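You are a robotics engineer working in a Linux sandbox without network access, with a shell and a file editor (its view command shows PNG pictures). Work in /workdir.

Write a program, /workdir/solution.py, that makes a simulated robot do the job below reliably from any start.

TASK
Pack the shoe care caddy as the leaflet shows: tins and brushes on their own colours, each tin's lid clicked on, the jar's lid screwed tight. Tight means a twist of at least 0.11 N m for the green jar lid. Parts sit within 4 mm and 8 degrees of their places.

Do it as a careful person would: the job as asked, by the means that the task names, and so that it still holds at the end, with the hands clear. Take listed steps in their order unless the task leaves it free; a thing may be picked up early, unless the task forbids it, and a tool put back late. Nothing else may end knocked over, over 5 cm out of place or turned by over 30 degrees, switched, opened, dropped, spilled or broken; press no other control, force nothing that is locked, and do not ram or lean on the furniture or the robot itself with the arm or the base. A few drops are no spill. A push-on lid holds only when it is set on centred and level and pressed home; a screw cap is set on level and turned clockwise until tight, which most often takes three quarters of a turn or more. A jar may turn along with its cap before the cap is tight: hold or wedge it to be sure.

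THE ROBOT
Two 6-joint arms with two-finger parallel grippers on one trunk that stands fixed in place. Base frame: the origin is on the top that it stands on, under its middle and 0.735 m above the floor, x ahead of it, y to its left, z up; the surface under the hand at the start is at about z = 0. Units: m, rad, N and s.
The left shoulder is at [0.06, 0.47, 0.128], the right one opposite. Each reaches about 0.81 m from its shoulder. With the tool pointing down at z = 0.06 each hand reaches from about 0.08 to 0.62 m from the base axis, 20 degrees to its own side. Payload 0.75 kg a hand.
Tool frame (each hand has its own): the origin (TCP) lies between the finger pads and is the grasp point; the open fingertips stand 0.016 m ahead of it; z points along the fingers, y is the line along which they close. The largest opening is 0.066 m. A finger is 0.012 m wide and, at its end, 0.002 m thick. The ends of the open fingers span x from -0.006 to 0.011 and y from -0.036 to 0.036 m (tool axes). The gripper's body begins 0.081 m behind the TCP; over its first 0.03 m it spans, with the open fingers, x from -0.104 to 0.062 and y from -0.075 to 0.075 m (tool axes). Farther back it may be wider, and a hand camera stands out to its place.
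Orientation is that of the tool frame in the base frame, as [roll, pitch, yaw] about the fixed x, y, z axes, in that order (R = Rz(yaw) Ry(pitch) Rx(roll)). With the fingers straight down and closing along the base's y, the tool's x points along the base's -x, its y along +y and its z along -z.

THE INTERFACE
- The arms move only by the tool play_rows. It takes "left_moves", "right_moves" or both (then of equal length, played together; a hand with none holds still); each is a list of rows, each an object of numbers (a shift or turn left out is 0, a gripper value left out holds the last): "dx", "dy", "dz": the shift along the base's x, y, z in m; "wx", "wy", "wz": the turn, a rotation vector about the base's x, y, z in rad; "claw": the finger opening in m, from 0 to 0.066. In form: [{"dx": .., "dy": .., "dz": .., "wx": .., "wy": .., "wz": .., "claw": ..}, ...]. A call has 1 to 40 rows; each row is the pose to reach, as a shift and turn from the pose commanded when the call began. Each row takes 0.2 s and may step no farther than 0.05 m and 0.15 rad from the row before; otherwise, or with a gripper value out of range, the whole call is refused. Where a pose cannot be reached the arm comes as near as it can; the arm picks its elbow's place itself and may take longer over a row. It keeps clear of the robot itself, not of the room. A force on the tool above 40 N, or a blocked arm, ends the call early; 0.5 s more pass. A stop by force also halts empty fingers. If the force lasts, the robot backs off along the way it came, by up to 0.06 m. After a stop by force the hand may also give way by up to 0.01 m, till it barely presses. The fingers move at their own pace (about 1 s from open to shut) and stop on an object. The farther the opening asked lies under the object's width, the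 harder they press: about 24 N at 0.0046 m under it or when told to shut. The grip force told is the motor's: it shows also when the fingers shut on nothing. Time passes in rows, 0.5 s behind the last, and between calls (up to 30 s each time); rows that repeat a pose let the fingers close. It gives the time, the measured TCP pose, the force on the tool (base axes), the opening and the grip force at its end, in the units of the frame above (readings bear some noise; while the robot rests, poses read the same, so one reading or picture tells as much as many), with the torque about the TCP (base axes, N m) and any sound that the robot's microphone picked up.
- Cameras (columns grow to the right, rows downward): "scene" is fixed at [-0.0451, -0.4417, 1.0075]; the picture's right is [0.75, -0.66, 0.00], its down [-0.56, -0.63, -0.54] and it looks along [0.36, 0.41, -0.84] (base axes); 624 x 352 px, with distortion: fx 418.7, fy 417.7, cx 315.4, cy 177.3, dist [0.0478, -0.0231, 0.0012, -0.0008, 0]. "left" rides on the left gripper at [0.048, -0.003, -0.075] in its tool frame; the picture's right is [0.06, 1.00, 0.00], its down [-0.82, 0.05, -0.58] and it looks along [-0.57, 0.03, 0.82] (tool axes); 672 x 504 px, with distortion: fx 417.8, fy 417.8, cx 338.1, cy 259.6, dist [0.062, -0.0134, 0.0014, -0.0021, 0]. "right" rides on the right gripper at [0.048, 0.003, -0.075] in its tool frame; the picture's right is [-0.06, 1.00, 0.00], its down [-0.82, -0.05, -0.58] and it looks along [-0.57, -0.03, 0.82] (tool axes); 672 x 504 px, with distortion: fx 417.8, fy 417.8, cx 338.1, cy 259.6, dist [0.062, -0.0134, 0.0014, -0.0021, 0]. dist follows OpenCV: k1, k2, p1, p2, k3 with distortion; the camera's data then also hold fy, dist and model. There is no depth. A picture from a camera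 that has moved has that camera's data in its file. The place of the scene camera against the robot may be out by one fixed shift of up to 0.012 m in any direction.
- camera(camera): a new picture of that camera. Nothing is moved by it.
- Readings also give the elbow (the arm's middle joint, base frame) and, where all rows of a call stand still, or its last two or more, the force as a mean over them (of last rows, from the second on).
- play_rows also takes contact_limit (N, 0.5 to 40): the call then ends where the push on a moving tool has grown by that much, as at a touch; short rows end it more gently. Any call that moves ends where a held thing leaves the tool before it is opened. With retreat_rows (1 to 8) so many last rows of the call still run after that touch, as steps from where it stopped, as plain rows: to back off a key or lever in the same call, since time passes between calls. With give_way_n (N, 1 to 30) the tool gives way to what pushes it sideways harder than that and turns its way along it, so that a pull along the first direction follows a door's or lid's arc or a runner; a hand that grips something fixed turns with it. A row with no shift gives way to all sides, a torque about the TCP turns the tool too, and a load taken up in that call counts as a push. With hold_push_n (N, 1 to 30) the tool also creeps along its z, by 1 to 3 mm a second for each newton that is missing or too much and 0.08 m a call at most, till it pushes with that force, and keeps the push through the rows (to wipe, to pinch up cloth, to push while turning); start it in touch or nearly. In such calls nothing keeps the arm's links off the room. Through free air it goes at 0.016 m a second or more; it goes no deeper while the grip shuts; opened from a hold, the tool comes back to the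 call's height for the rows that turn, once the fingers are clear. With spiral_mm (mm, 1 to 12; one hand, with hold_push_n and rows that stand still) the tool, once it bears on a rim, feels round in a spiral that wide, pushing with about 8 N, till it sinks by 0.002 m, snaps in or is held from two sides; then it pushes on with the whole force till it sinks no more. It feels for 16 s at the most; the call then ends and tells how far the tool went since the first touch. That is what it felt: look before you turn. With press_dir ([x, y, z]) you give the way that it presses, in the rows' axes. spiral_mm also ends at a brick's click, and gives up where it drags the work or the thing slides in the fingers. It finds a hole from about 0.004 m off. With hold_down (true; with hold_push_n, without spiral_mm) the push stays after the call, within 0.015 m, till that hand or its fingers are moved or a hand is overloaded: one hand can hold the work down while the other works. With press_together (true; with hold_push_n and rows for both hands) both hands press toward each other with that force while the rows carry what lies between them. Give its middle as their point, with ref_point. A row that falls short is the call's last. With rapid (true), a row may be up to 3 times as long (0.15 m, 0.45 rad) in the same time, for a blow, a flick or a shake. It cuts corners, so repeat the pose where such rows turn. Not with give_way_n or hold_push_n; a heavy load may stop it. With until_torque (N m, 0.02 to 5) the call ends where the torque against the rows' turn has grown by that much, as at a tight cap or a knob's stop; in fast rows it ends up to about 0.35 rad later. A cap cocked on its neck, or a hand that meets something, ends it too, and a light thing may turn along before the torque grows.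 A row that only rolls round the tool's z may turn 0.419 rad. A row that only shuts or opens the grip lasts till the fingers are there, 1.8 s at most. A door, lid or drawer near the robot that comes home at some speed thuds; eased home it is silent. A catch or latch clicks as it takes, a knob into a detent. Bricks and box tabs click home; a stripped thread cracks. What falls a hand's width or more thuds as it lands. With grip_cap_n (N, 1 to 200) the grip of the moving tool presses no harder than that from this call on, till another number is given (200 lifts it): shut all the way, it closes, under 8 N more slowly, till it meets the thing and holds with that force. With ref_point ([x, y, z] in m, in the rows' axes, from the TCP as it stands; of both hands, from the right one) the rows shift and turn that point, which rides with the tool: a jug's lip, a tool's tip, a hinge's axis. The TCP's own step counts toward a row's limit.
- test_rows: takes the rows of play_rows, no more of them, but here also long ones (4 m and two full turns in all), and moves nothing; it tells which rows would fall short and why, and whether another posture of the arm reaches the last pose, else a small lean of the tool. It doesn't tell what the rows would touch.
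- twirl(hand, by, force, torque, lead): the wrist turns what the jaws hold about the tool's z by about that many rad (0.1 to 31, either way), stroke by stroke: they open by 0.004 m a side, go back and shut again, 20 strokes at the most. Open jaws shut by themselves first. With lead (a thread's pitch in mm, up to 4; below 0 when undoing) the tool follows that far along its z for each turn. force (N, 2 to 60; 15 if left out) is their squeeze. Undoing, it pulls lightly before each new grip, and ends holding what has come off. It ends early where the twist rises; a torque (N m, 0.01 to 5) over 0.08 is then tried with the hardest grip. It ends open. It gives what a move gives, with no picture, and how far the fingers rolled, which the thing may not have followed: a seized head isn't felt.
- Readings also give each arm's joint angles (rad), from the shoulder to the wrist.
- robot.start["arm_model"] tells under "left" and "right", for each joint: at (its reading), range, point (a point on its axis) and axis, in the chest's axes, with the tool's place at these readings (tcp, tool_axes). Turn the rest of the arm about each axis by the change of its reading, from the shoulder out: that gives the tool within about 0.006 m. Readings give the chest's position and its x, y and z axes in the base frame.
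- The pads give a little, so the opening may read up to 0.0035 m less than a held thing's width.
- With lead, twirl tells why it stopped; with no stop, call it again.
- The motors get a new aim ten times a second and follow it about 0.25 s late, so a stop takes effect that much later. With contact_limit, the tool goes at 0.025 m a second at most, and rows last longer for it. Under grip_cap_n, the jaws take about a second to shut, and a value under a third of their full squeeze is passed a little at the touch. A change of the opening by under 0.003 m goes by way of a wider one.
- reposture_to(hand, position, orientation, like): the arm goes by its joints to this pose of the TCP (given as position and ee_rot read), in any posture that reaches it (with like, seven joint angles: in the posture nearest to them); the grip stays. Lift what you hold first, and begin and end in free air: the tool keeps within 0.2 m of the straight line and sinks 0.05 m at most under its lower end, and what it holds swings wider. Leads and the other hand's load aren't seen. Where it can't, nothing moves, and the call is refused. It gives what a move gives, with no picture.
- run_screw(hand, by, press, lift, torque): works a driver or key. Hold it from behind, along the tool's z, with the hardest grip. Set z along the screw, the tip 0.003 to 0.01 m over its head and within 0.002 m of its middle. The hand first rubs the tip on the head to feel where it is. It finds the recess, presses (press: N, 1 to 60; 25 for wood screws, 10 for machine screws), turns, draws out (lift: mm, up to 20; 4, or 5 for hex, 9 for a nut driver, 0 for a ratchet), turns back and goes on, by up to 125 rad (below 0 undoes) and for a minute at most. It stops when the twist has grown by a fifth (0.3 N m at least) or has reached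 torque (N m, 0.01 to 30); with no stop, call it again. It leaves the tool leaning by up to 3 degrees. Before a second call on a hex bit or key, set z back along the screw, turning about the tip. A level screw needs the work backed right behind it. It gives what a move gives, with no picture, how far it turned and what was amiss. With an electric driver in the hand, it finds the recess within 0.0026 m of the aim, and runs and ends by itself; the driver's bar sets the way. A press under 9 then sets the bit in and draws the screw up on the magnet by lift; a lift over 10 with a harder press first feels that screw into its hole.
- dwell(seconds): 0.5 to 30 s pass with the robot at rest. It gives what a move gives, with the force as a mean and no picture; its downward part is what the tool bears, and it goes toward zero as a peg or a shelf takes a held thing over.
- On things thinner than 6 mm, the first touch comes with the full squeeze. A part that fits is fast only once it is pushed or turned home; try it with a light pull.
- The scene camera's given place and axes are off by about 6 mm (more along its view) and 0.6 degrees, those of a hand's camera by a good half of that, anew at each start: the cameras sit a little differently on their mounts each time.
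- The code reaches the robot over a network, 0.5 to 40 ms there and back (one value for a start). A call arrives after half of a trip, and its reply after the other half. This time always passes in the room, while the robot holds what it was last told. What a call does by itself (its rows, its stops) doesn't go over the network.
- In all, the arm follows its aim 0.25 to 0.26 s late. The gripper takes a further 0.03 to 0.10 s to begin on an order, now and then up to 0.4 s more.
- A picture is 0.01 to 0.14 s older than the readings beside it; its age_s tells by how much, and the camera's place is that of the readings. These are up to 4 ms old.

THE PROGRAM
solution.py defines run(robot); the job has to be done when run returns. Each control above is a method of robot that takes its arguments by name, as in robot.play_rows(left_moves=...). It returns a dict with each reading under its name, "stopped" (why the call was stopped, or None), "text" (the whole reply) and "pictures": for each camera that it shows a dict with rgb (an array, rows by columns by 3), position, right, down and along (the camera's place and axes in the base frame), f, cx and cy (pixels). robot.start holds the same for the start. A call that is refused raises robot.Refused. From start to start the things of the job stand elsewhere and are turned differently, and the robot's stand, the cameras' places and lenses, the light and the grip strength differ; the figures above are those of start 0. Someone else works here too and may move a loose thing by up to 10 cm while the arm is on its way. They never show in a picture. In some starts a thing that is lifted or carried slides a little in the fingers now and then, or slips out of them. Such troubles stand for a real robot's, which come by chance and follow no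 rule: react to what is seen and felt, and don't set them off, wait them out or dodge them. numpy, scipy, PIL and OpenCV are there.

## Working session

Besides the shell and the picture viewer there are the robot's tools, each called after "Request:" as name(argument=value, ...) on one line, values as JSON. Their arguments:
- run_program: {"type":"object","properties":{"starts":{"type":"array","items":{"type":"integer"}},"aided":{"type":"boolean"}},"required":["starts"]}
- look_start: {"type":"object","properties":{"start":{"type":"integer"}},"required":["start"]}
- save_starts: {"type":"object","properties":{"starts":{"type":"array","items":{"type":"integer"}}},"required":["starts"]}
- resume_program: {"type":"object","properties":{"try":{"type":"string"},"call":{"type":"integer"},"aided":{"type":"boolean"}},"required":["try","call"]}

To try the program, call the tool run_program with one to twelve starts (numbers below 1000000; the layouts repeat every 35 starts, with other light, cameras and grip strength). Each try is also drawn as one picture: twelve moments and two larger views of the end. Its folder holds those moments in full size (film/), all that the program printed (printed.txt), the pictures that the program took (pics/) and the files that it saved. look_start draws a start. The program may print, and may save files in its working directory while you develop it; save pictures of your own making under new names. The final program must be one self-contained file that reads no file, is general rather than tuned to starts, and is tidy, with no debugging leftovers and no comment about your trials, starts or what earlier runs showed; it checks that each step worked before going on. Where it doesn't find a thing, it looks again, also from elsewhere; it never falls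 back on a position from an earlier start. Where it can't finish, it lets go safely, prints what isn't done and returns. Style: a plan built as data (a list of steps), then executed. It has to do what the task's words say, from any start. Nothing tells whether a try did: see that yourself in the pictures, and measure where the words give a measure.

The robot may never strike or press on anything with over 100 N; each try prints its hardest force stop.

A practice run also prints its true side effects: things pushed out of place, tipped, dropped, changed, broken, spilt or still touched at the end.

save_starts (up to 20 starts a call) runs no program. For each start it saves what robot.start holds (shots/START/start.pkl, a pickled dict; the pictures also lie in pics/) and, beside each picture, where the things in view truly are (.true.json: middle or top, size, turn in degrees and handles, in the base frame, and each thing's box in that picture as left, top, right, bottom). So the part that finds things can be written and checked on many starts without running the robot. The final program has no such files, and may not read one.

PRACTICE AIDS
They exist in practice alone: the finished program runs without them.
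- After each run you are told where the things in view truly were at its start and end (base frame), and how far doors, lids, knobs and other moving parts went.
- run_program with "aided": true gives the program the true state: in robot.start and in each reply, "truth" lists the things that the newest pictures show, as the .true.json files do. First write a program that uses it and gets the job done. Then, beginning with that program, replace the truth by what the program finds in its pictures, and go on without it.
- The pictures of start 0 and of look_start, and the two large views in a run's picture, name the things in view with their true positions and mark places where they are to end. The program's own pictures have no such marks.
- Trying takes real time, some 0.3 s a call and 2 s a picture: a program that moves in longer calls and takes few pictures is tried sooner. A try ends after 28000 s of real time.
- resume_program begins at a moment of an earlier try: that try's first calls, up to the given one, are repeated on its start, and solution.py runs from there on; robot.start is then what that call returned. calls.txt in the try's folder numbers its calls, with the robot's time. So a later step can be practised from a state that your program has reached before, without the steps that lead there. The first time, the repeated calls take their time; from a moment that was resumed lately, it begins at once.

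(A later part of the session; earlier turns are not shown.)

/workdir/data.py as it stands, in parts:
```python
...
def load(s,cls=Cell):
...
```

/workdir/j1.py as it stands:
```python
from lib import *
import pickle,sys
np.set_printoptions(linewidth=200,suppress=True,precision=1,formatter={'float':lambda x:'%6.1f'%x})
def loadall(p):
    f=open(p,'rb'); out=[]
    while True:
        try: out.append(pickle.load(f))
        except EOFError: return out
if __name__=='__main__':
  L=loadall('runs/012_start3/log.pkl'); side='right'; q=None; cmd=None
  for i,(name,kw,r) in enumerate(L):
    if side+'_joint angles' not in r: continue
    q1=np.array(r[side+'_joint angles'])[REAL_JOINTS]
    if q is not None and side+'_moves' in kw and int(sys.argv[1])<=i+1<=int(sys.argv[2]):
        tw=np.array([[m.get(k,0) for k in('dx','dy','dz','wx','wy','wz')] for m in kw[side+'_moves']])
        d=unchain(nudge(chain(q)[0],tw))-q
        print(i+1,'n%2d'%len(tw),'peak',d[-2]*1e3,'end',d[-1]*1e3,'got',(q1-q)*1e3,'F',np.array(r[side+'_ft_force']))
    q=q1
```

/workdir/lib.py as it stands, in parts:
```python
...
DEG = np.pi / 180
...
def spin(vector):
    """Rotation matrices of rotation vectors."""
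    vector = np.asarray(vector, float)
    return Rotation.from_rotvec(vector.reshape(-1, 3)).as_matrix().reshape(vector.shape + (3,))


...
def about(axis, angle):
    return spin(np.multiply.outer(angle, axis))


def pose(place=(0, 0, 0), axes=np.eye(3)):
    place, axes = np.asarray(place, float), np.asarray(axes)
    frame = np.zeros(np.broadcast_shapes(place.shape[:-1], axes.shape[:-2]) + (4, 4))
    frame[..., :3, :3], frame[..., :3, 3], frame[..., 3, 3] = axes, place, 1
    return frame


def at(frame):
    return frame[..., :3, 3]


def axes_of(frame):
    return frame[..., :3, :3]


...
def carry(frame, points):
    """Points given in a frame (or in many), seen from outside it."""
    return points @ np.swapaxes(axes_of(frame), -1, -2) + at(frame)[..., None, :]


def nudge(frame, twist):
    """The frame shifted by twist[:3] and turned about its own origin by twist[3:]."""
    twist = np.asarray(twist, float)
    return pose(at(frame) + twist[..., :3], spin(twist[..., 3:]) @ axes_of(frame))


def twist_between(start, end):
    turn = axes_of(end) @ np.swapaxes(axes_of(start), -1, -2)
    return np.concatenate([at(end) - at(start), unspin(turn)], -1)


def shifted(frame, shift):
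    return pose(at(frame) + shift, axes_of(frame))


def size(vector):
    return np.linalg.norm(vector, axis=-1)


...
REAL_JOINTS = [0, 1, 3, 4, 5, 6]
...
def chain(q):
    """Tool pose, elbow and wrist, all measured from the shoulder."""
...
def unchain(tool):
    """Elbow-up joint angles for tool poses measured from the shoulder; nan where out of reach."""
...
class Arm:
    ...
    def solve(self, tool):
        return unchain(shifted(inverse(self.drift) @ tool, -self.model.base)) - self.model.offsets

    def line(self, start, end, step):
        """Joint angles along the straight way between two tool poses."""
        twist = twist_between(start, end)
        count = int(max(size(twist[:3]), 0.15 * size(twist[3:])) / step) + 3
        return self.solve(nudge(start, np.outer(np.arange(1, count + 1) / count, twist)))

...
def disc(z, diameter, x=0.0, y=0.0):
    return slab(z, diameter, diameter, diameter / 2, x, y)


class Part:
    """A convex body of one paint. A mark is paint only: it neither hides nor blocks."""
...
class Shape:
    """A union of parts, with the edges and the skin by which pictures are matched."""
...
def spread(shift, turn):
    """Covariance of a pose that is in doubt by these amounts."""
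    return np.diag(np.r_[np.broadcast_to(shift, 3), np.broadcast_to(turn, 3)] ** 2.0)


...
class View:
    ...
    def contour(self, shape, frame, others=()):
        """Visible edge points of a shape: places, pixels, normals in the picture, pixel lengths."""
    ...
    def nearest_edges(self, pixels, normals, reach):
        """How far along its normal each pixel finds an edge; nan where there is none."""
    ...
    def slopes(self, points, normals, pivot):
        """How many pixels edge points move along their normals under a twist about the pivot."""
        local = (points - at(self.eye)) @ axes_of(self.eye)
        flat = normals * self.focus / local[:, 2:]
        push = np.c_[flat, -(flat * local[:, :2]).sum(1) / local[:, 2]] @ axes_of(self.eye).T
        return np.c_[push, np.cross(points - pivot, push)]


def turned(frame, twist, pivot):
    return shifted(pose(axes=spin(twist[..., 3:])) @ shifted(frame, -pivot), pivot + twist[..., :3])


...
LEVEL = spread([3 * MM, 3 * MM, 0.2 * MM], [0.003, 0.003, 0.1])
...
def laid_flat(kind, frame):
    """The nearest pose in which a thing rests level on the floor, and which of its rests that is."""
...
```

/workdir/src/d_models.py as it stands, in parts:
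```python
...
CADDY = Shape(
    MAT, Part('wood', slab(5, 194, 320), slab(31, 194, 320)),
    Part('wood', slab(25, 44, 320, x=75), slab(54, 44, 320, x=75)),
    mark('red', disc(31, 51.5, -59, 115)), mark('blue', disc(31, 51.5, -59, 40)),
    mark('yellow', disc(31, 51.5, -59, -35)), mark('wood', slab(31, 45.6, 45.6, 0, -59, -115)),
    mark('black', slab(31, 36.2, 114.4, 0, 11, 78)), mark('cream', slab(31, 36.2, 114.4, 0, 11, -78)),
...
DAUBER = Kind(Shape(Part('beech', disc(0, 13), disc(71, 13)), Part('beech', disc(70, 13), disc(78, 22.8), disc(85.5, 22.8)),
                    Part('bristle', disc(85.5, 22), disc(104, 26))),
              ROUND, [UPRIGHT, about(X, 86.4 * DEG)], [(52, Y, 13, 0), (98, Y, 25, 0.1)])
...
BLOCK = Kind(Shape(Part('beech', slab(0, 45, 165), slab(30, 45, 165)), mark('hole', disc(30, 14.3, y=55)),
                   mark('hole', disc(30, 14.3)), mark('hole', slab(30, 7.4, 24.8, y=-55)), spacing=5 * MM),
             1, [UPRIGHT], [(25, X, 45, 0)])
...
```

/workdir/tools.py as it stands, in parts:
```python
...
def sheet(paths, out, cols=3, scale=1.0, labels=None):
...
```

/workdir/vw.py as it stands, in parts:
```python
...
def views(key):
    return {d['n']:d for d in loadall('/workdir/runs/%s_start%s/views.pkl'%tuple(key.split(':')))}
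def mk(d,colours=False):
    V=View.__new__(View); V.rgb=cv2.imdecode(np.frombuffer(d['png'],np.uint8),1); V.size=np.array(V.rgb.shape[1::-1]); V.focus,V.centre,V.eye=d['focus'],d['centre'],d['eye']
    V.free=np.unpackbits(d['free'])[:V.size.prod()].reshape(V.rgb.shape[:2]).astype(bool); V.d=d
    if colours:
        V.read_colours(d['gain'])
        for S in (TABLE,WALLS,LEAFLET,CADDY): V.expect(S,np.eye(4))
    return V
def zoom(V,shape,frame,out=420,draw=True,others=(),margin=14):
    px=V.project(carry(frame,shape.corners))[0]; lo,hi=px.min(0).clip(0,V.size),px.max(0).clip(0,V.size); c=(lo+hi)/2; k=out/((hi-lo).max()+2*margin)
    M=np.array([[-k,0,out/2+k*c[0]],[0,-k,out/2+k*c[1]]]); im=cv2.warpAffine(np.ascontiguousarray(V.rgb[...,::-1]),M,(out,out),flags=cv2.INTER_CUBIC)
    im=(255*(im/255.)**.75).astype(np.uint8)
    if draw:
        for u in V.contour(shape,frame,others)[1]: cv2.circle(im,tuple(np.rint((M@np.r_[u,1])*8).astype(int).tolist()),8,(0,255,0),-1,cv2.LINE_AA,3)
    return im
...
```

View /workdir/v/a.png

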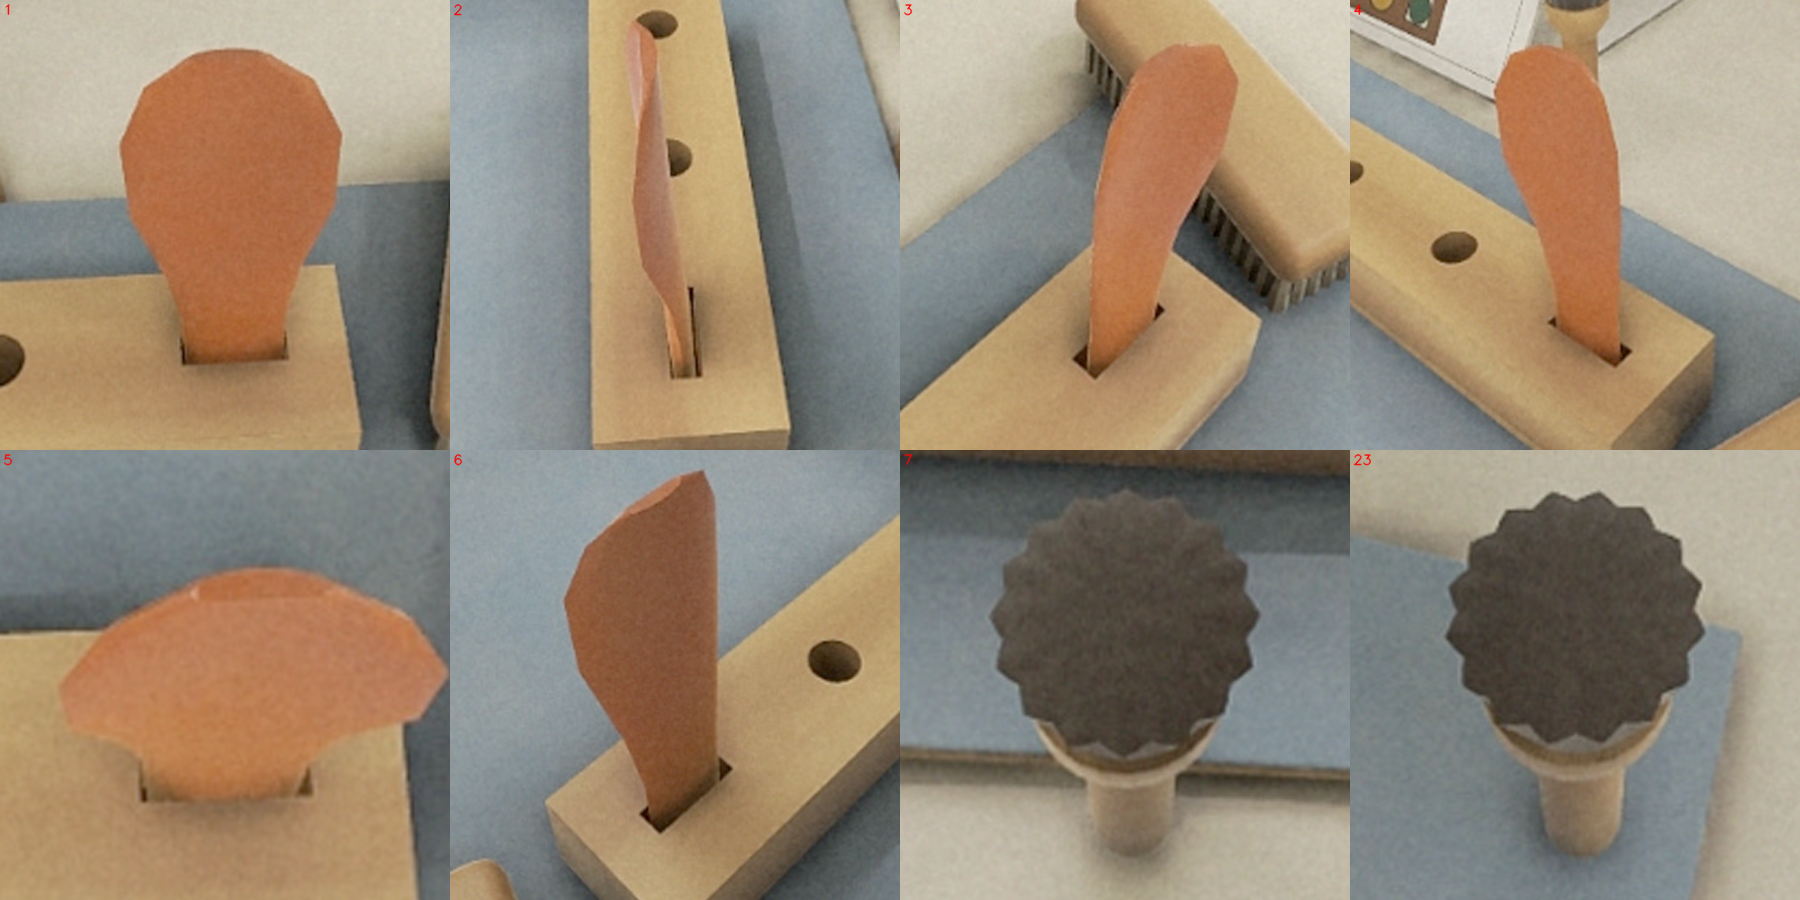

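```bash
cd /workdir && cat > tn.py <<'E'
from vw import *
def tune(make,x0,sig,groups,reaches=(10,7,5,4,3,3,2,2),posesig=spread(.003,.05),verbose=True):
    """make(x)->Shape; groups: list of [views, frame, others]; optimises shape dims and poses on signed distances"""
    x=np.array(x0,float); sig=np.broadcast_to(sig,x.shape); frames=[g[1] for g in groups]; tot=[np.zeros(6) for g in groups]; n=len(x)
    for reach in reaches:
        S=make(x); Ss=[make(x+.2*np.eye(n)[i]*sig[i]) for i in range(n)]; N=n+6*len(groups); A=[];b=[];W=[]
        for gi,(vs,_,oth) in enumerate(groups):
            F=frames[gi]; piv=carry(F,S.middle[None])[0]
            for V in vs:
                pts,px,nr,ln=V.contour(S,F,oth)
                if len(pts)<5: continue
                g=V.nearest_edges(px,nr,reach); J=np.zeros((len(pts),N)); sl=V.slopes(pts,nr,piv); J[:,n+6*gi:n+6*gi+6]=sl
                for i,S2 in enumerate(Ss):
                    p2,px2,nr2,_=V.contour(S2,F,oth); j=(cdist(pts,p2)+.003*(1-np.abs(nr@nr2.T))).argmin(1)
                    d=((px2[j]-px)*nr2[j]).sum(1)*np.sign((nr2[j]*nr).sum(1)); ok=(size(p2[j]-pts)<.003)&(np.abs((nr2[j]*nr).sum(1))>.97); J[:,i]=np.where(ok,d,0)/(.2*sig[i])
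                f=np.isfinite(g); A.append(J[f]); b.append(g[f]); W.append(np.minimum(ln[f]/8,1))
        A=np.vstack(A); b=np.concatenate(b); W=np.concatenate(W); P=np.zeros((N,N)); P[:n,:n]=np.diag(sig**-2.)
        for gi in range(len(groups)): P[n+6*gi:n+6*gi+6,n+6*gi:n+6*gi+6]=np.linalg.inv(groups[gi][3] if len(groups[gi])>3 else posesig if np.ndim(posesig)==2 else posesig[gi])
        t=np.r_[x-x0,np.concatenate(tot)]; st=np.zeros(N)
        for sc in reach*np.array([.6,.3,.2]):
            w=W/(sc**2+(b-A@st)**2); H=A.T@(A*w[:,None])/3+P; st=np.linalg.solve(H,A.T@(w*b)/3-P@t)
        x=x+st[:n]
        for gi in range(len(groups)): s6=st[n+6*gi:n+6*gi+6]; frames[gi]=turned(frames[gi],s6,carry(frames[gi],S.middle[None])[0]); tot[gi]=tot[gi]+s6
    if verbose: print('x',x.round(2).tolist(),'\nsd',np.sqrt(np.diag(np.linalg.inv(H))[:n]).round(2).tolist(),'rms',np.median(np.abs(b-A@st)).round(2))
    return x,frames
E
cat > t_horn.py <<'E'
from tn import *
D=views('012:3'); vs=[mk(D[n]) for n in range(1,7)]
def sec(z,h,k,t,b): # thin axis y; edges curl to +y
    u=np.linspace(-1,1,7); return np.vstack([np.c_[u*h,b+k*(u*h)**2-t/2*np.sqrt(1-.8*u*u),np.full(7,z)],[[-h,b+k*h*h+t*.25,z],[h,b+k*h*h+t*.25,z]]])
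def make(x):
    h0,z1,h1,z2,h2,z3,h3,z4,h4,z5,h5,h6,k,t,c=x; k=k/100; b=lambda z:c*(z/120)**2
    return Shape(Part('orange',sec(0,h0,k,t,0),sec(z1+8,h1,k,t,b(z1+8))),Part('orange',sec(z1,h1-.3,k,t-.6,b(z1)),*(sec(z,h,k,t,b(z)) for z,h in((z2,h2),(z3,h3),(z4,h4),(z5,h5),(120,h6)))))
x0=[11.5,45,11.7,72,18,90,19,108,14.5,117,7.5,4,1.5,2.5,0]
F=pose((.094,-.3405,.012),about(Y,-2*DEG)@about(Z,np.pi/2))
x,(F,)=tune(make,x0,[1,8,1,6,2,6,2,5,2,2,2,2,.7,1,3],[[vs,F,[(BLOCK.shape,pose((.0942,-.285,.008)))]]],(14,10,7,5,4,3,3,2,2,2),spread([.002,.002,.001],[.03,.03,.05]))
print(at(F)*1e3,F[:3,:3]*100); S=make(x)
sheet([zoom(V,S,F,400,True,[(BLOCK.shape,pose((.0942,-.285,.008)))]) for V in vs],'v/a.png',3,labels=list('123456'))
E
OMP_NUM_THREADS=1 python3 t_horn.py
```

```text
x [10.65, 46.69, 12.24, 72.51, 16.63, 88.86, 19.38, 107.42, 18.12, 116.88, 13.13, 5.44, 1.81, 0.61, 1.55] 
sd [0.42, 0.67, 0.17, 2.74, 0.24, 0.56, 0.11, 0.42, 0.13, 0.36, 0.26, 0.53, 0.03, 0.21, 0.26] rms 0.46
[  97.1 -341.1   12.8] [[  0.  -99.9  -3.7]
 [100.    0.    0. ]
 [ -0.   -3.7  99.9]]
```

View /workdir/v/a.png

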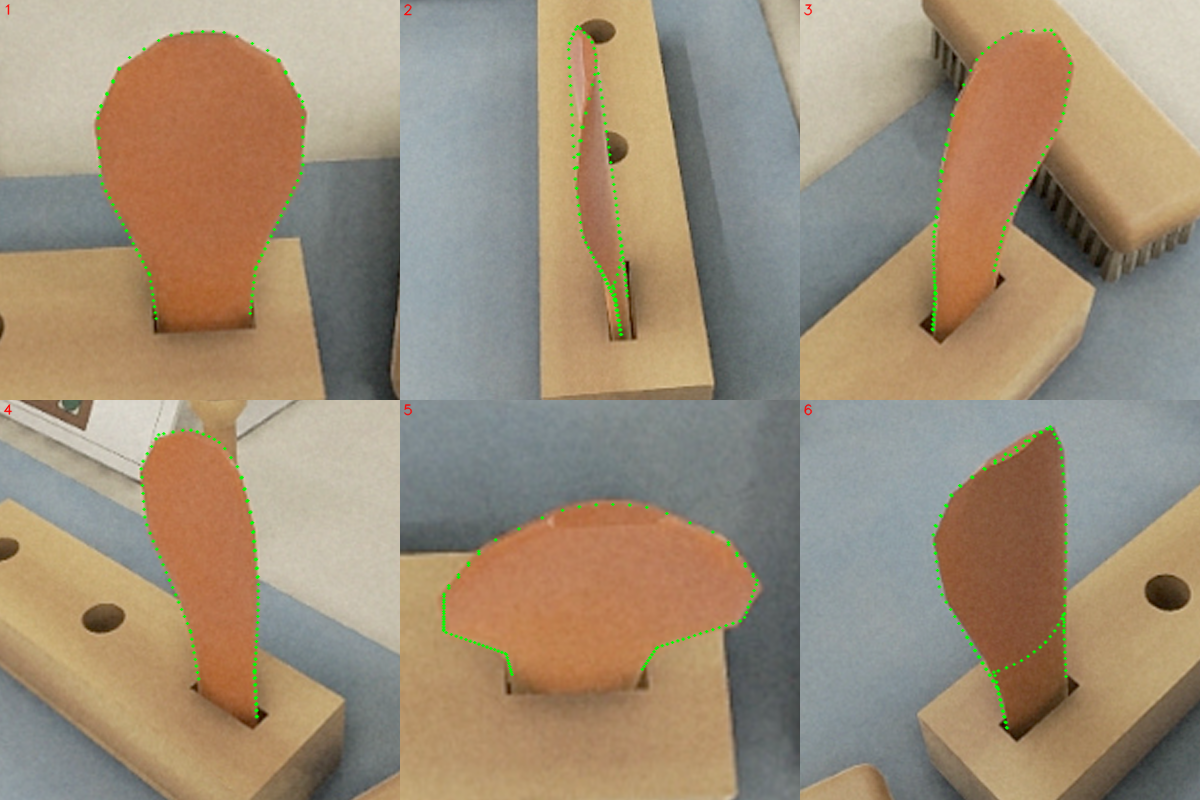

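```bash
cd /workdir && cat > t_daub.py <<'E'
from tn import *
D=views('012:3')
def make(x):
    d0,z1,z2,d2,z3,d3,z4,d4,d5,c=x
    return Shape(Part('beech',disc(0,d0-2*c),disc(c,d0),disc(z1+1,d0)),Part('beech',disc(z1,d0),disc(z2,d2),disc(z3,d2)),Part('bristle',disc(z3,d3),disc(z4,d4),disc(104,d5)))
ns=[7,23,28,29,8,24,30,36]; G=[]; PS=[]
for n in ns:
    d=D[n]; lev=d['tag']=='refit'; G.append([[mk(d)],laid_flat(DAUBER,d['frame']) if lev else d['frame'],[(CADDY,pose(-.0005*Z))]]); PS.append(LEVEL if lev else spread(.003,.04))
x,Fs=tune(make,[13,70,78,22.8,85.5,21,102,25,8,.6],[.2,2,2,1,1,1,1,1,3,.4],G,(10,7,5,4,3,3,3),PS); S=make(x)
sheet([zoom(g[0][0],S,F,400,True,g[2]) for g,F in zip(G,Fs)],'v/a.png',4,labels=ns)
E
OMP_NUM_THREADS=1 python3 t_daub.py
```

```text
x [13.04, 70.25, 78.08, 23.09, 85.13, 20.2, 102.25, 26.09, 8.0, 0.58] 
sd [0.09, 0.35, 0.35, 0.09, 0.3, 0.12, 0.26, 0.05, 3.0, 0.39] rms 0.32
```

View /workdir/v/a.png

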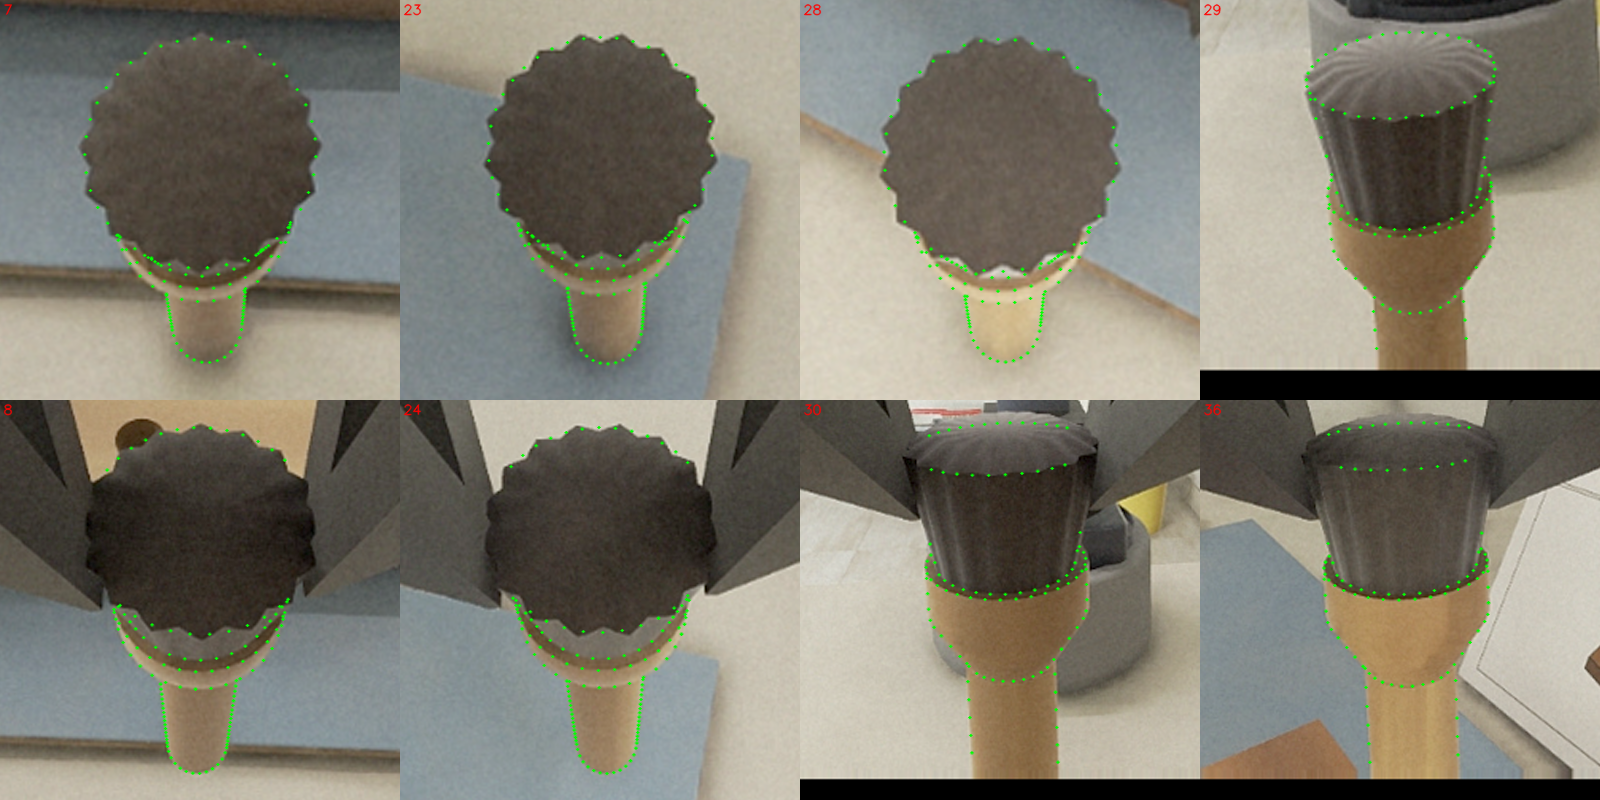

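```bash
cd /workdir && grep -E "refit|closed" -A0 runs/012_start3/notes.txt | grep refit | tail -n +11 | cut -c1-140; grep -A1 closed runs/012_start3/notes.txt | grep held | awk '{print $4,$5,$6}' | tr '\n' ';'
```

```text
 334   764     refit p79 second dauber cad 0.00 sh 0.63 od 1.82 move [  -4.8   -5.4   -0.6  -60.7   72.4 -128.1] err [-2.1 -2.4 -4.7] tilt 1
 450   913     refit p133 second dauber cad 0.00 sh 0.56 od 0.83 move [  -0.6    1.4  -10.    92.6 -134.6  -70.2] err [ -9.2  -4.6 -12.2] ti
 453   924     refit p134 eraser cad 0.98 sh 0.71 od 2.49 move [ 0.2 -0.1 -0.4 -0.8 -0.5  0.5] err [ 0.1 -0.1 -0.2] tilt 0/0
 541  1043     refit p175 eraser cad 0.74 sh 0.76 od 2.02 move [ 0.3  0.1 -1.4 -3.9  4.9 15.5] err [ 0.6  0.2 -2. ] tilt 0/0
 543  1045     refit p176 eraser cad 0.82 sh 0.74 od 1.95 move [-0.5  0.4  0.5 -1.8 -3.5  1.3] err [-0.   0.7 -1.5] tilt 0/0
 646  1171     refit p225 eraser cad 0.89 sh 0.82 od 2.46 move [ 0.5  1.  -3.  -5.8 -5.9  0.9] err [ 0.2 -0.8  0.3] tilt 2/0
 648  1175     refit p226 eraser cad 0.88 sh 0.80 od 2.62 move [-0.4  1.7 -1.2 19.1  6.2 -1.2] err [-0.   0.4 -0.9] tilt 1/0
 708  1249     refit p253 eraser cad 0.83 sh 0.79 od 2.59 move [-0.3  2.3 -2.1 12.3  3.7  2.6] err [ 0.7  0.3 -0.8] tilt 1/0
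 710  1257     refit p254 stick cad 0.96 sh 0.98 od 2.37 move [  0.1  -0.5   0.2   0.7  -1.4 -17.1] err [0.  0.1 0.2] tilt 0/0
 736  1298     refit p265 stick cad 0.86 sh 0.99 od 0.79 move [ -0.1   0.4   1.6  -7.2   5.5 -10.3] err [ 1.   0.2 -0.1] tilt 0/0
 739  1312     refit p266 black brush cad 0.00 sh 0.99 od 1.59 move [ -2.5  -2.1  -3.7 -30.9  17.1  -6.3] err [-0.9 -0.8 -3.8] tilt 7/8
 841  1445     refit p314 black brush cad 0.72 sh 0.98 od 2.37 move [-2.   2.5 -2.3  3.2 -2.3  3.7] err [ 1.7 -3.2 -4.2] tilt 0/0
 843  1449     refit p315 black brush cad 0.72 sh 0.98 od 2.49 move [ 0.1  0.8  0.  -2.4 -4.4  0.3] err [ 1.7 -2.4 -4.1] tilt 1/0
 884  1505     refit p333 black brush cad 0.97 sh 0.79 od 0.49 move [  1.    0.7  -4.7 -69.4 120.6 -10. ] err [ 1.1 11.5 -4.8] tilt 8/5
 886  1509     refit p334 black brush cad 0.97 sh 0.94 od 0.70 move [-0.5 -2.8  0.9 29.4 12.3 -3.9] err [ 0.8  8.2 -3.8] tilt 6/5
 993  1644     refit p384 black brush cad 0.64 sh 0.98 od 2.28 move [-1.6  2.4 -2.9  3.9 -4.3  3.7] err [ 1.7 -2.5 -3.6] tilt 0/0
 995  1652     refit p385 beige brush cad 0.00 sh 0.85 od 2.77 move [ 0.6 -0.   0.7 35.  -7.1 -4.3] err [ 1.3 -1.  -1.6] tilt 5/0
1038  1710     refit p404 beige brush cad 0.83 sh 0.96 od 2.43 move [ 0.4 -0.4 -1.1  0.  43.9 -0.9] err [ 0.5 -0.2 -1.5] tilt 1/0
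1041  1721     refit p405 red tin cad 0.73 sh 0.90 od 2.17 move [  0.2  -1.    0.9 -48.   -5.1  11.8] err [0.  0.3 0.3] tilt 12/12
1069  1763     refit p417 red tin cad 0.87 sh 0.90 od 1.79 move [  0.1  -0.3  -0.3 -14.8  18.3  17.2] err [-0.4  0.3 -0.5] tilt 1/0
1071  1770     refit p418 red lid cad 1.00 sh 0.88 od 2.18 move [-0.2  0.2 -0.8 12.1 -2.7 12.3] err [-0.6 -0.  -0. ] tilt 14/14
1090  1805     refit p425 red lid cad 0.84 sh 0.82 od 1.47 move [  0.7  -0.1  -0.4   3.8 -12.1   3.7] err [ 0.5 -0.2  0.4] tilt 0/0
1290  2366     refit p426 jar lid cad 1.00 sh 0.81 od 2.72 move [  0.2   0.1   0.5   7.8 -44.   -9.4] err [-1.   0.1  0.5] tilt 3/0
1304  2394     refit p431 jar lid cad 0.77 sh 0.77 od 2.57 move [-0.7 -1.3 -2.2  4.7 -2.6 -3.1] err [ 0.2 -0.4 -0.1] tilt 0/0
p8 first dauber;p14 first dauber;p24 second dauber;p30 second dauber;p80 second dauber;p135 eraser cad;p177 eraser cad;p227 eraser cad;p255 stick cad;p267 black brush;p316 black brush;p335 black brush;p386 beige brush;p406 red tin;p419 red lid;p427 jar lid;
```

```bash
cd /workdir && python3 vw.py 012:3 134 139 253 254 258 265 266 275 333 385 390 404 405 410 418 421 425 426 427 431 out=380 cols=5
```

```text
(no output)
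```

View /workdir/v/a.png

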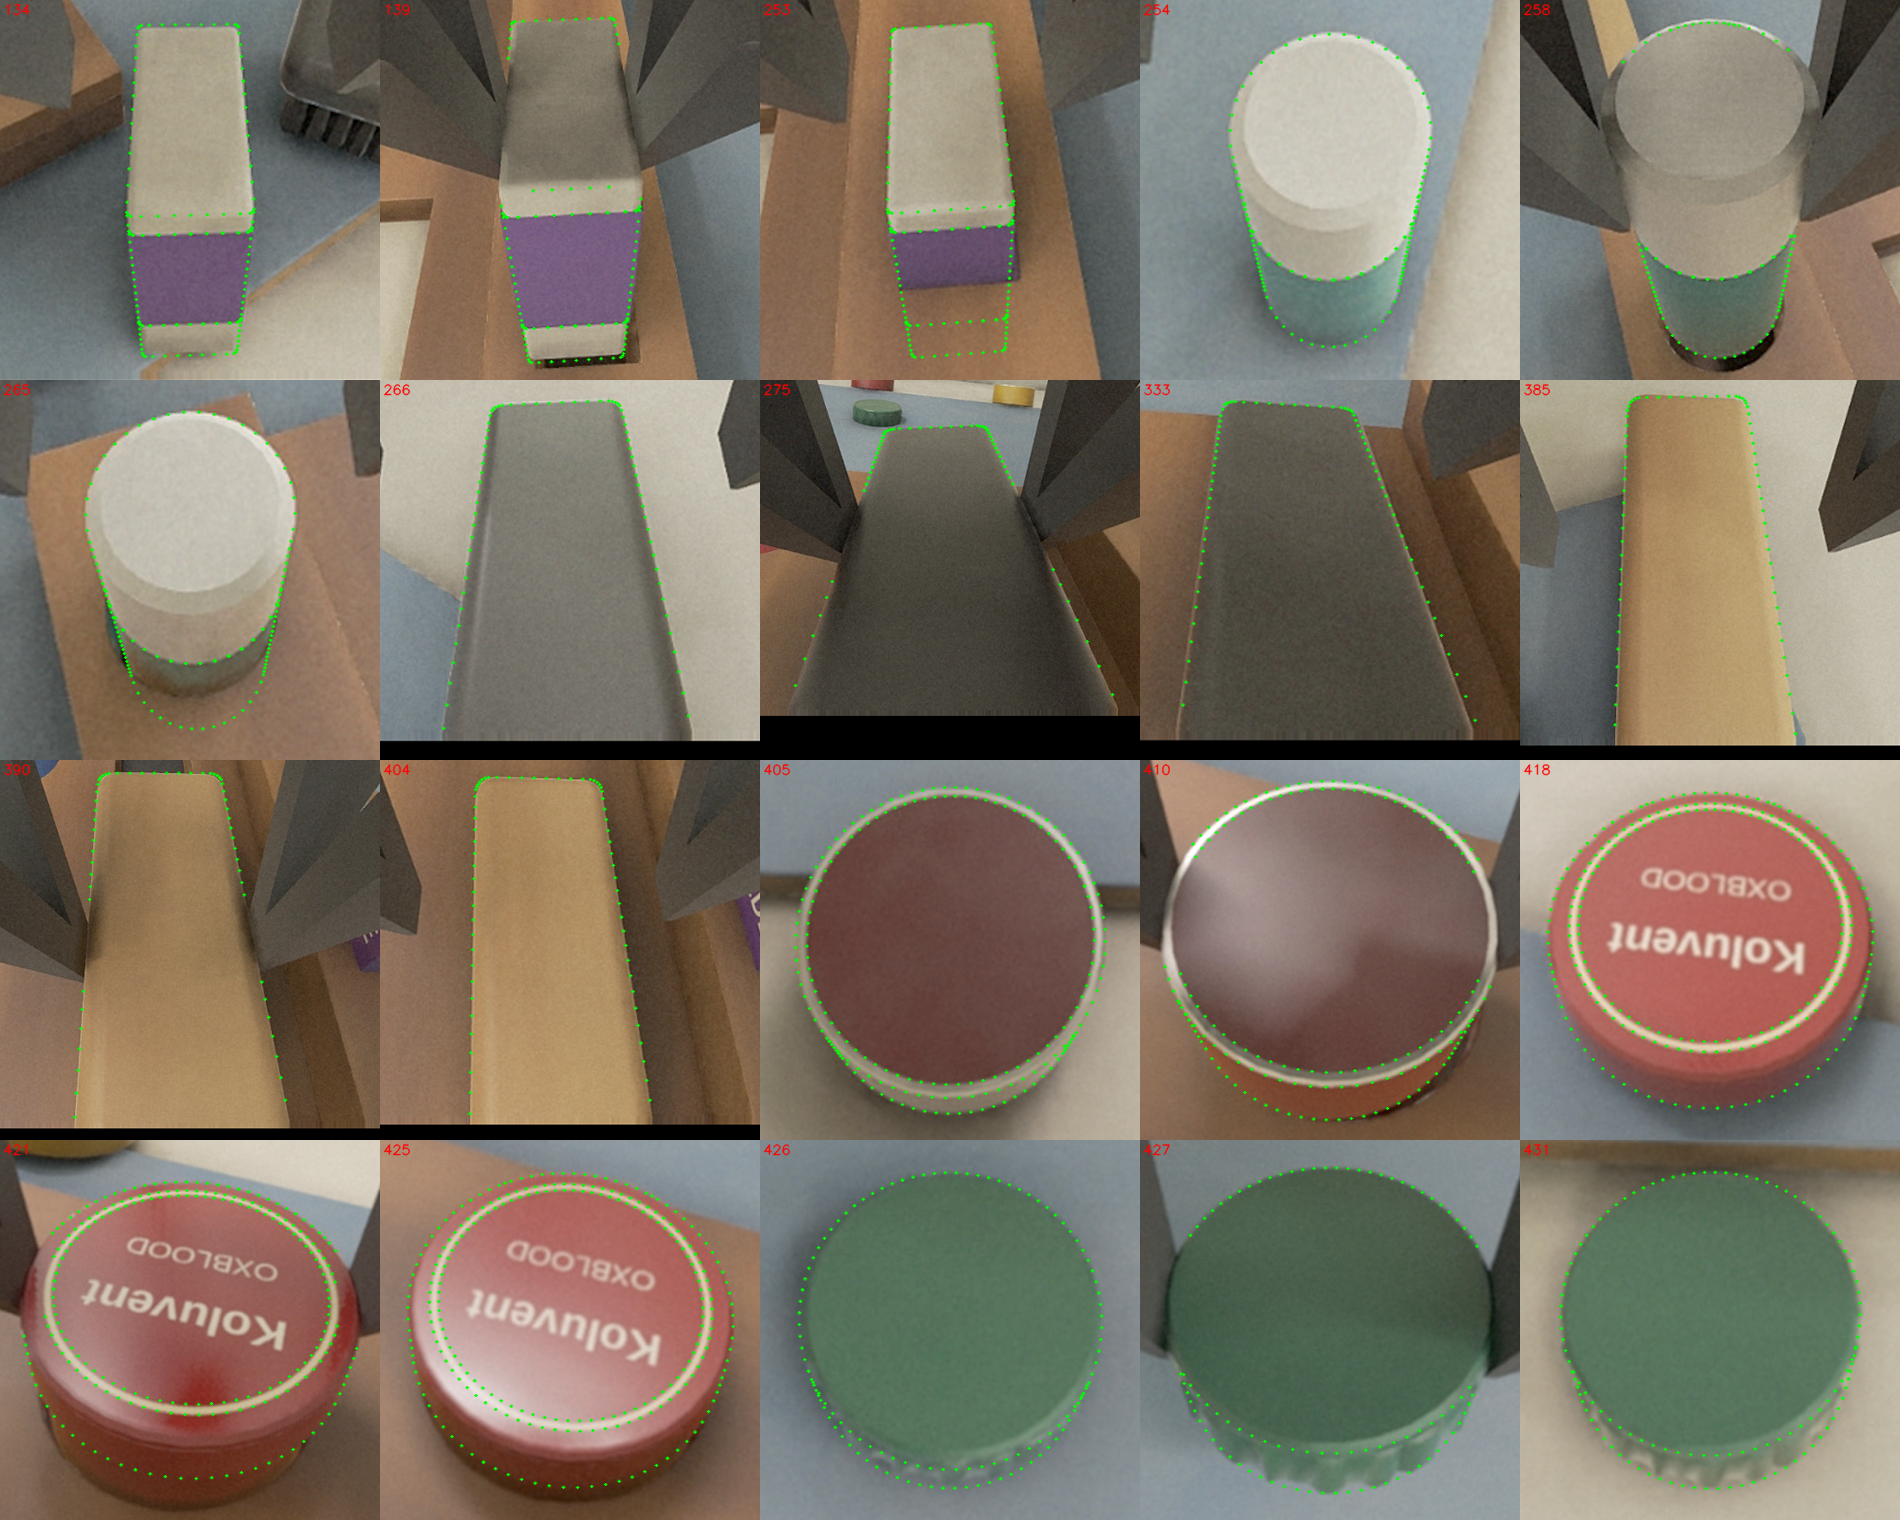

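```bash
cd /workdir && cat > j2.py <<'E'
from j1 import *
from scipy.optimize import least_squares
L=loadall('runs/012_start3/log.pkl'); st=pickle.load(open('shots/3/start.pkl','rb'))
def rd(r,s): return pose(r[s+'_position'],Rotation.from_euler('xyz',r[s+'_ee_rot']).as_matrix())
def jac(q):
    T=chain(q+1e-5*np.vstack([np.zeros(6),np.eye(6)]))[0]; return twist_between(T[0],T[1:]).T/1e-5
def grav(q):
    def U(q):
        t,e,w=chain(q); return 9.81*(0.9*e[...,2]*.7+1.0*(e+w)[...,2]/2+1.0*(w*.55+at(t)*.45)[...,2])
    return (U(q+1e-5*np.eye(6))-U(q))/1e-5
for side in ('right','left'):
    sh=np.add(st['arm_model'][side]['point'][1],st['chest position']); mir=np.array([-1,1,1,-1,1,-1]) if side=='left' else np.ones(6)
    cmd=shifted(rd(st,side),-sh); C=[];Q=[];Tq=[];W=[];G=[];Ji=[];R=[];I=[]
    for i,(name,kw,r) in enumerate(L):
        if side+'_moves' not in kw: continue
        tw=np.array([[m.get(k,0) for k in('dx','dy','dz','wx','wy','wz')] for m in kw[side+'_moves']]); pk=nudge(cmd,tw[-2] if len(tw)>1 else tw[-1]); cmd=nudge(cmd,tw[-1])
        if not tw.any(): continue
        q=np.array(r[side+'_joint angles'])[REAL_JOINTS]*mir; C.append(cmd); W.append(pk); Q.append(q); J=jac(q); Tq.append(J.T@np.r_[r[side+'_ft_force'],r[side+'_moment']]); G.append(grav(q)); R.append(shifted(rd(r,side),-sh)); I.append(i)
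    C,Q,Tq,W,G,R=map(np.array,(C,Q,Tq,W,G,R))
    print(side,len(Q),'read pose vs chain(q)',np.abs(unchain(R)-Q).mean(0)*1e3)
    def E(x): return unchain(pose(at(C)+x[:3],axes_of(C)@spin(x[3:6])))-Q
    def res(x): return np.nan_to_num(E(x)-Tq*x[6:12]-G*x[12:18]-x[18:24]).ravel()*1e3
    r=least_squares(lambda x:np.r_[res(x),x[18:24]*100],np.zeros(24),loss='soft_l1'); x=r.x
    print(' off',x[:6]*1e3,'\n 1/kp',x[6:12]*1e3,'\n sag',x[12:18]*1e3,'\n const',x[18:]*1e3,'\n res',np.median(np.abs(res(x).reshape(-1,6)),0)*1.5,'\n spread E',np.nanstd(E(x),0)*1e3,'tau',Tq.std(0)*10)
    pickle.dump(dict(E=E(x),Tq=Tq,G=G,Q=Q,I=I,P=unchain(pose(at(W)+x[:3],axes_of(W)@spin(x[3:6])))-Q),open('/tmp/j_%s.pkl'%side,'wb'))
E
OMP_NUM_THREADS=1 python3 j2.py
```

```text
right 545 read pose vs chain(q) [   0.6    2.1    2.1    1.0    1.5    1.0]
 off [  -1.4   -1.7   10.6  -21.8  -10.0   -0.8] 
 1/kp [  -0.5   -0.2   -0.2   -3.2   -0.7   -6.9] 
 sag [-108.8    2.9    0.4    8.0    4.5  -10.5] 
 const [   0.6   -0.0    0.0    0.8   -2.2   -0.0] 
 res [   1.4    6.3    4.2    2.4    3.3    2.5] 
 spread E [   1.7    9.8    4.6    2.9    4.0    3.0] tau [   4.3   15.7   25.2    1.3   17.2    0.3]
left 133 read pose vs chain(q) [   0.7    1.4    1.0    0.9    1.5    1.0]
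 off [  -0.8    0.2    5.6    5.2  -16.6   -0.3] 
 1/kp [  -3.3    1.0   -1.1   -1.7    0.0  -17.0] 
 sag [-105.4    2.6    1.2    2.9    5.1  -17.2] 
 const [   0.1   -0.0   -0.3   -0.5   -0.1    0.0] 
 res [   1.7    4.0    2.2    2.1    2.8    2.7] 
 spread E [   2.4    7.9    3.5    2.0    2.7    3.4] tau [   2.2    7.0   14.9    1.4    8.6    0.3]
```

```bash
cd /workdir && cat > j3.py <<'E'
from j1 import *
import matplotlib; matplotlib.use('Agg'); import matplotlib.pyplot as plt
d=pickle.load(open('/tmp/j_right.pkl','rb')); E,P,Q,G=d['E'],d['P'],d['Q'],d['G']
fig,ax=plt.subplots(4,1,figsize=(18,11)); dq=np.r_[np.zeros((1,6)),np.diff(Q,axis=0)]
for a,j in zip(ax,(0,1,2,4)):
    way=np.sign(np.round((P-E)[:,j]*1e3)); n=np.arange(len(Q))
    for w,c in((1,'r'),(-1,'b')):
        m=(way==w)&(dq[:,j]*w>.004); a.plot(n[m],P[m,j]*1e3,c+'o',ms=4)
        m=(way==w)&(dq[:,j]*w<=.004); a.plot(n[m],P[m,j]*1e3,c+'x',ms=4)
    a.plot(n,-G[:,j]*(3 if j<3 else 10),'k-',lw=.5); a.set_ylabel('joint %d'%(j+1)); a.grid()
plt.tight_layout(); plt.savefig('v/a.png',dpi=80)
E
OMP_NUM_THREADS=1 python3 j3.py 2>&1 | tail -3
```

```text
    import matplotlib; matplotlib.use('Agg'); import matplotlib.pyplot as plt
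    ^^^^^^^^^^^^^^^^^
ModuleNotFoundError: No module named 'matplotlib'
```

```bash
cd /workdir && cat > j3.py <<'E'
from j1 import *
d=pickle.load(open('/tmp/j_right.pkl','rb')); E,P,Q,G=d['E'],d['P'],d['Q'],d['G']
dq=np.r_[np.zeros((1,6)),np.diff(Q,axis=0)]; im=np.full((1000,1700,3),255,np.uint8)
for k,(j,sc) in enumerate(zip((0,1,2,4),(10,3,5,7))):
    y0=125+250*k
    for v in range(-40,41,10):
        if abs(v*sc)<125: cv2.line(im,(0,y0-v*sc),(1700,y0-v*sc),(200,200,200) if v else (0,0,0),1); cv2.putText(im,'j%d %d'%(j+1,v),(0,y0-v*sc),0,.4,(0,0,0))
    way=np.sign(np.round((P-E)[:,j]*1e3))
    for n in range(len(Q)):
        if way[n] and np.isfinite(way[n]): cv2.circle(im,(50+3*n,int(y0-P[n,j]*1e3*sc)),3,(0,0,255) if way[n]>0 else (255,0,0),-1 if dq[n,j]*way[n]>.004 else 1)
        cv2.circle(im,(50+3*n,int(y0+G[n,j]*(9 if j<3 else 40))),1,(0,160,0),-1)
cv2.imwrite('v/a.png',im)
E
OMP_NUM_THREADS=1 python3 j3.py 2>&1 | tail -3
```

```text
(no output)
```

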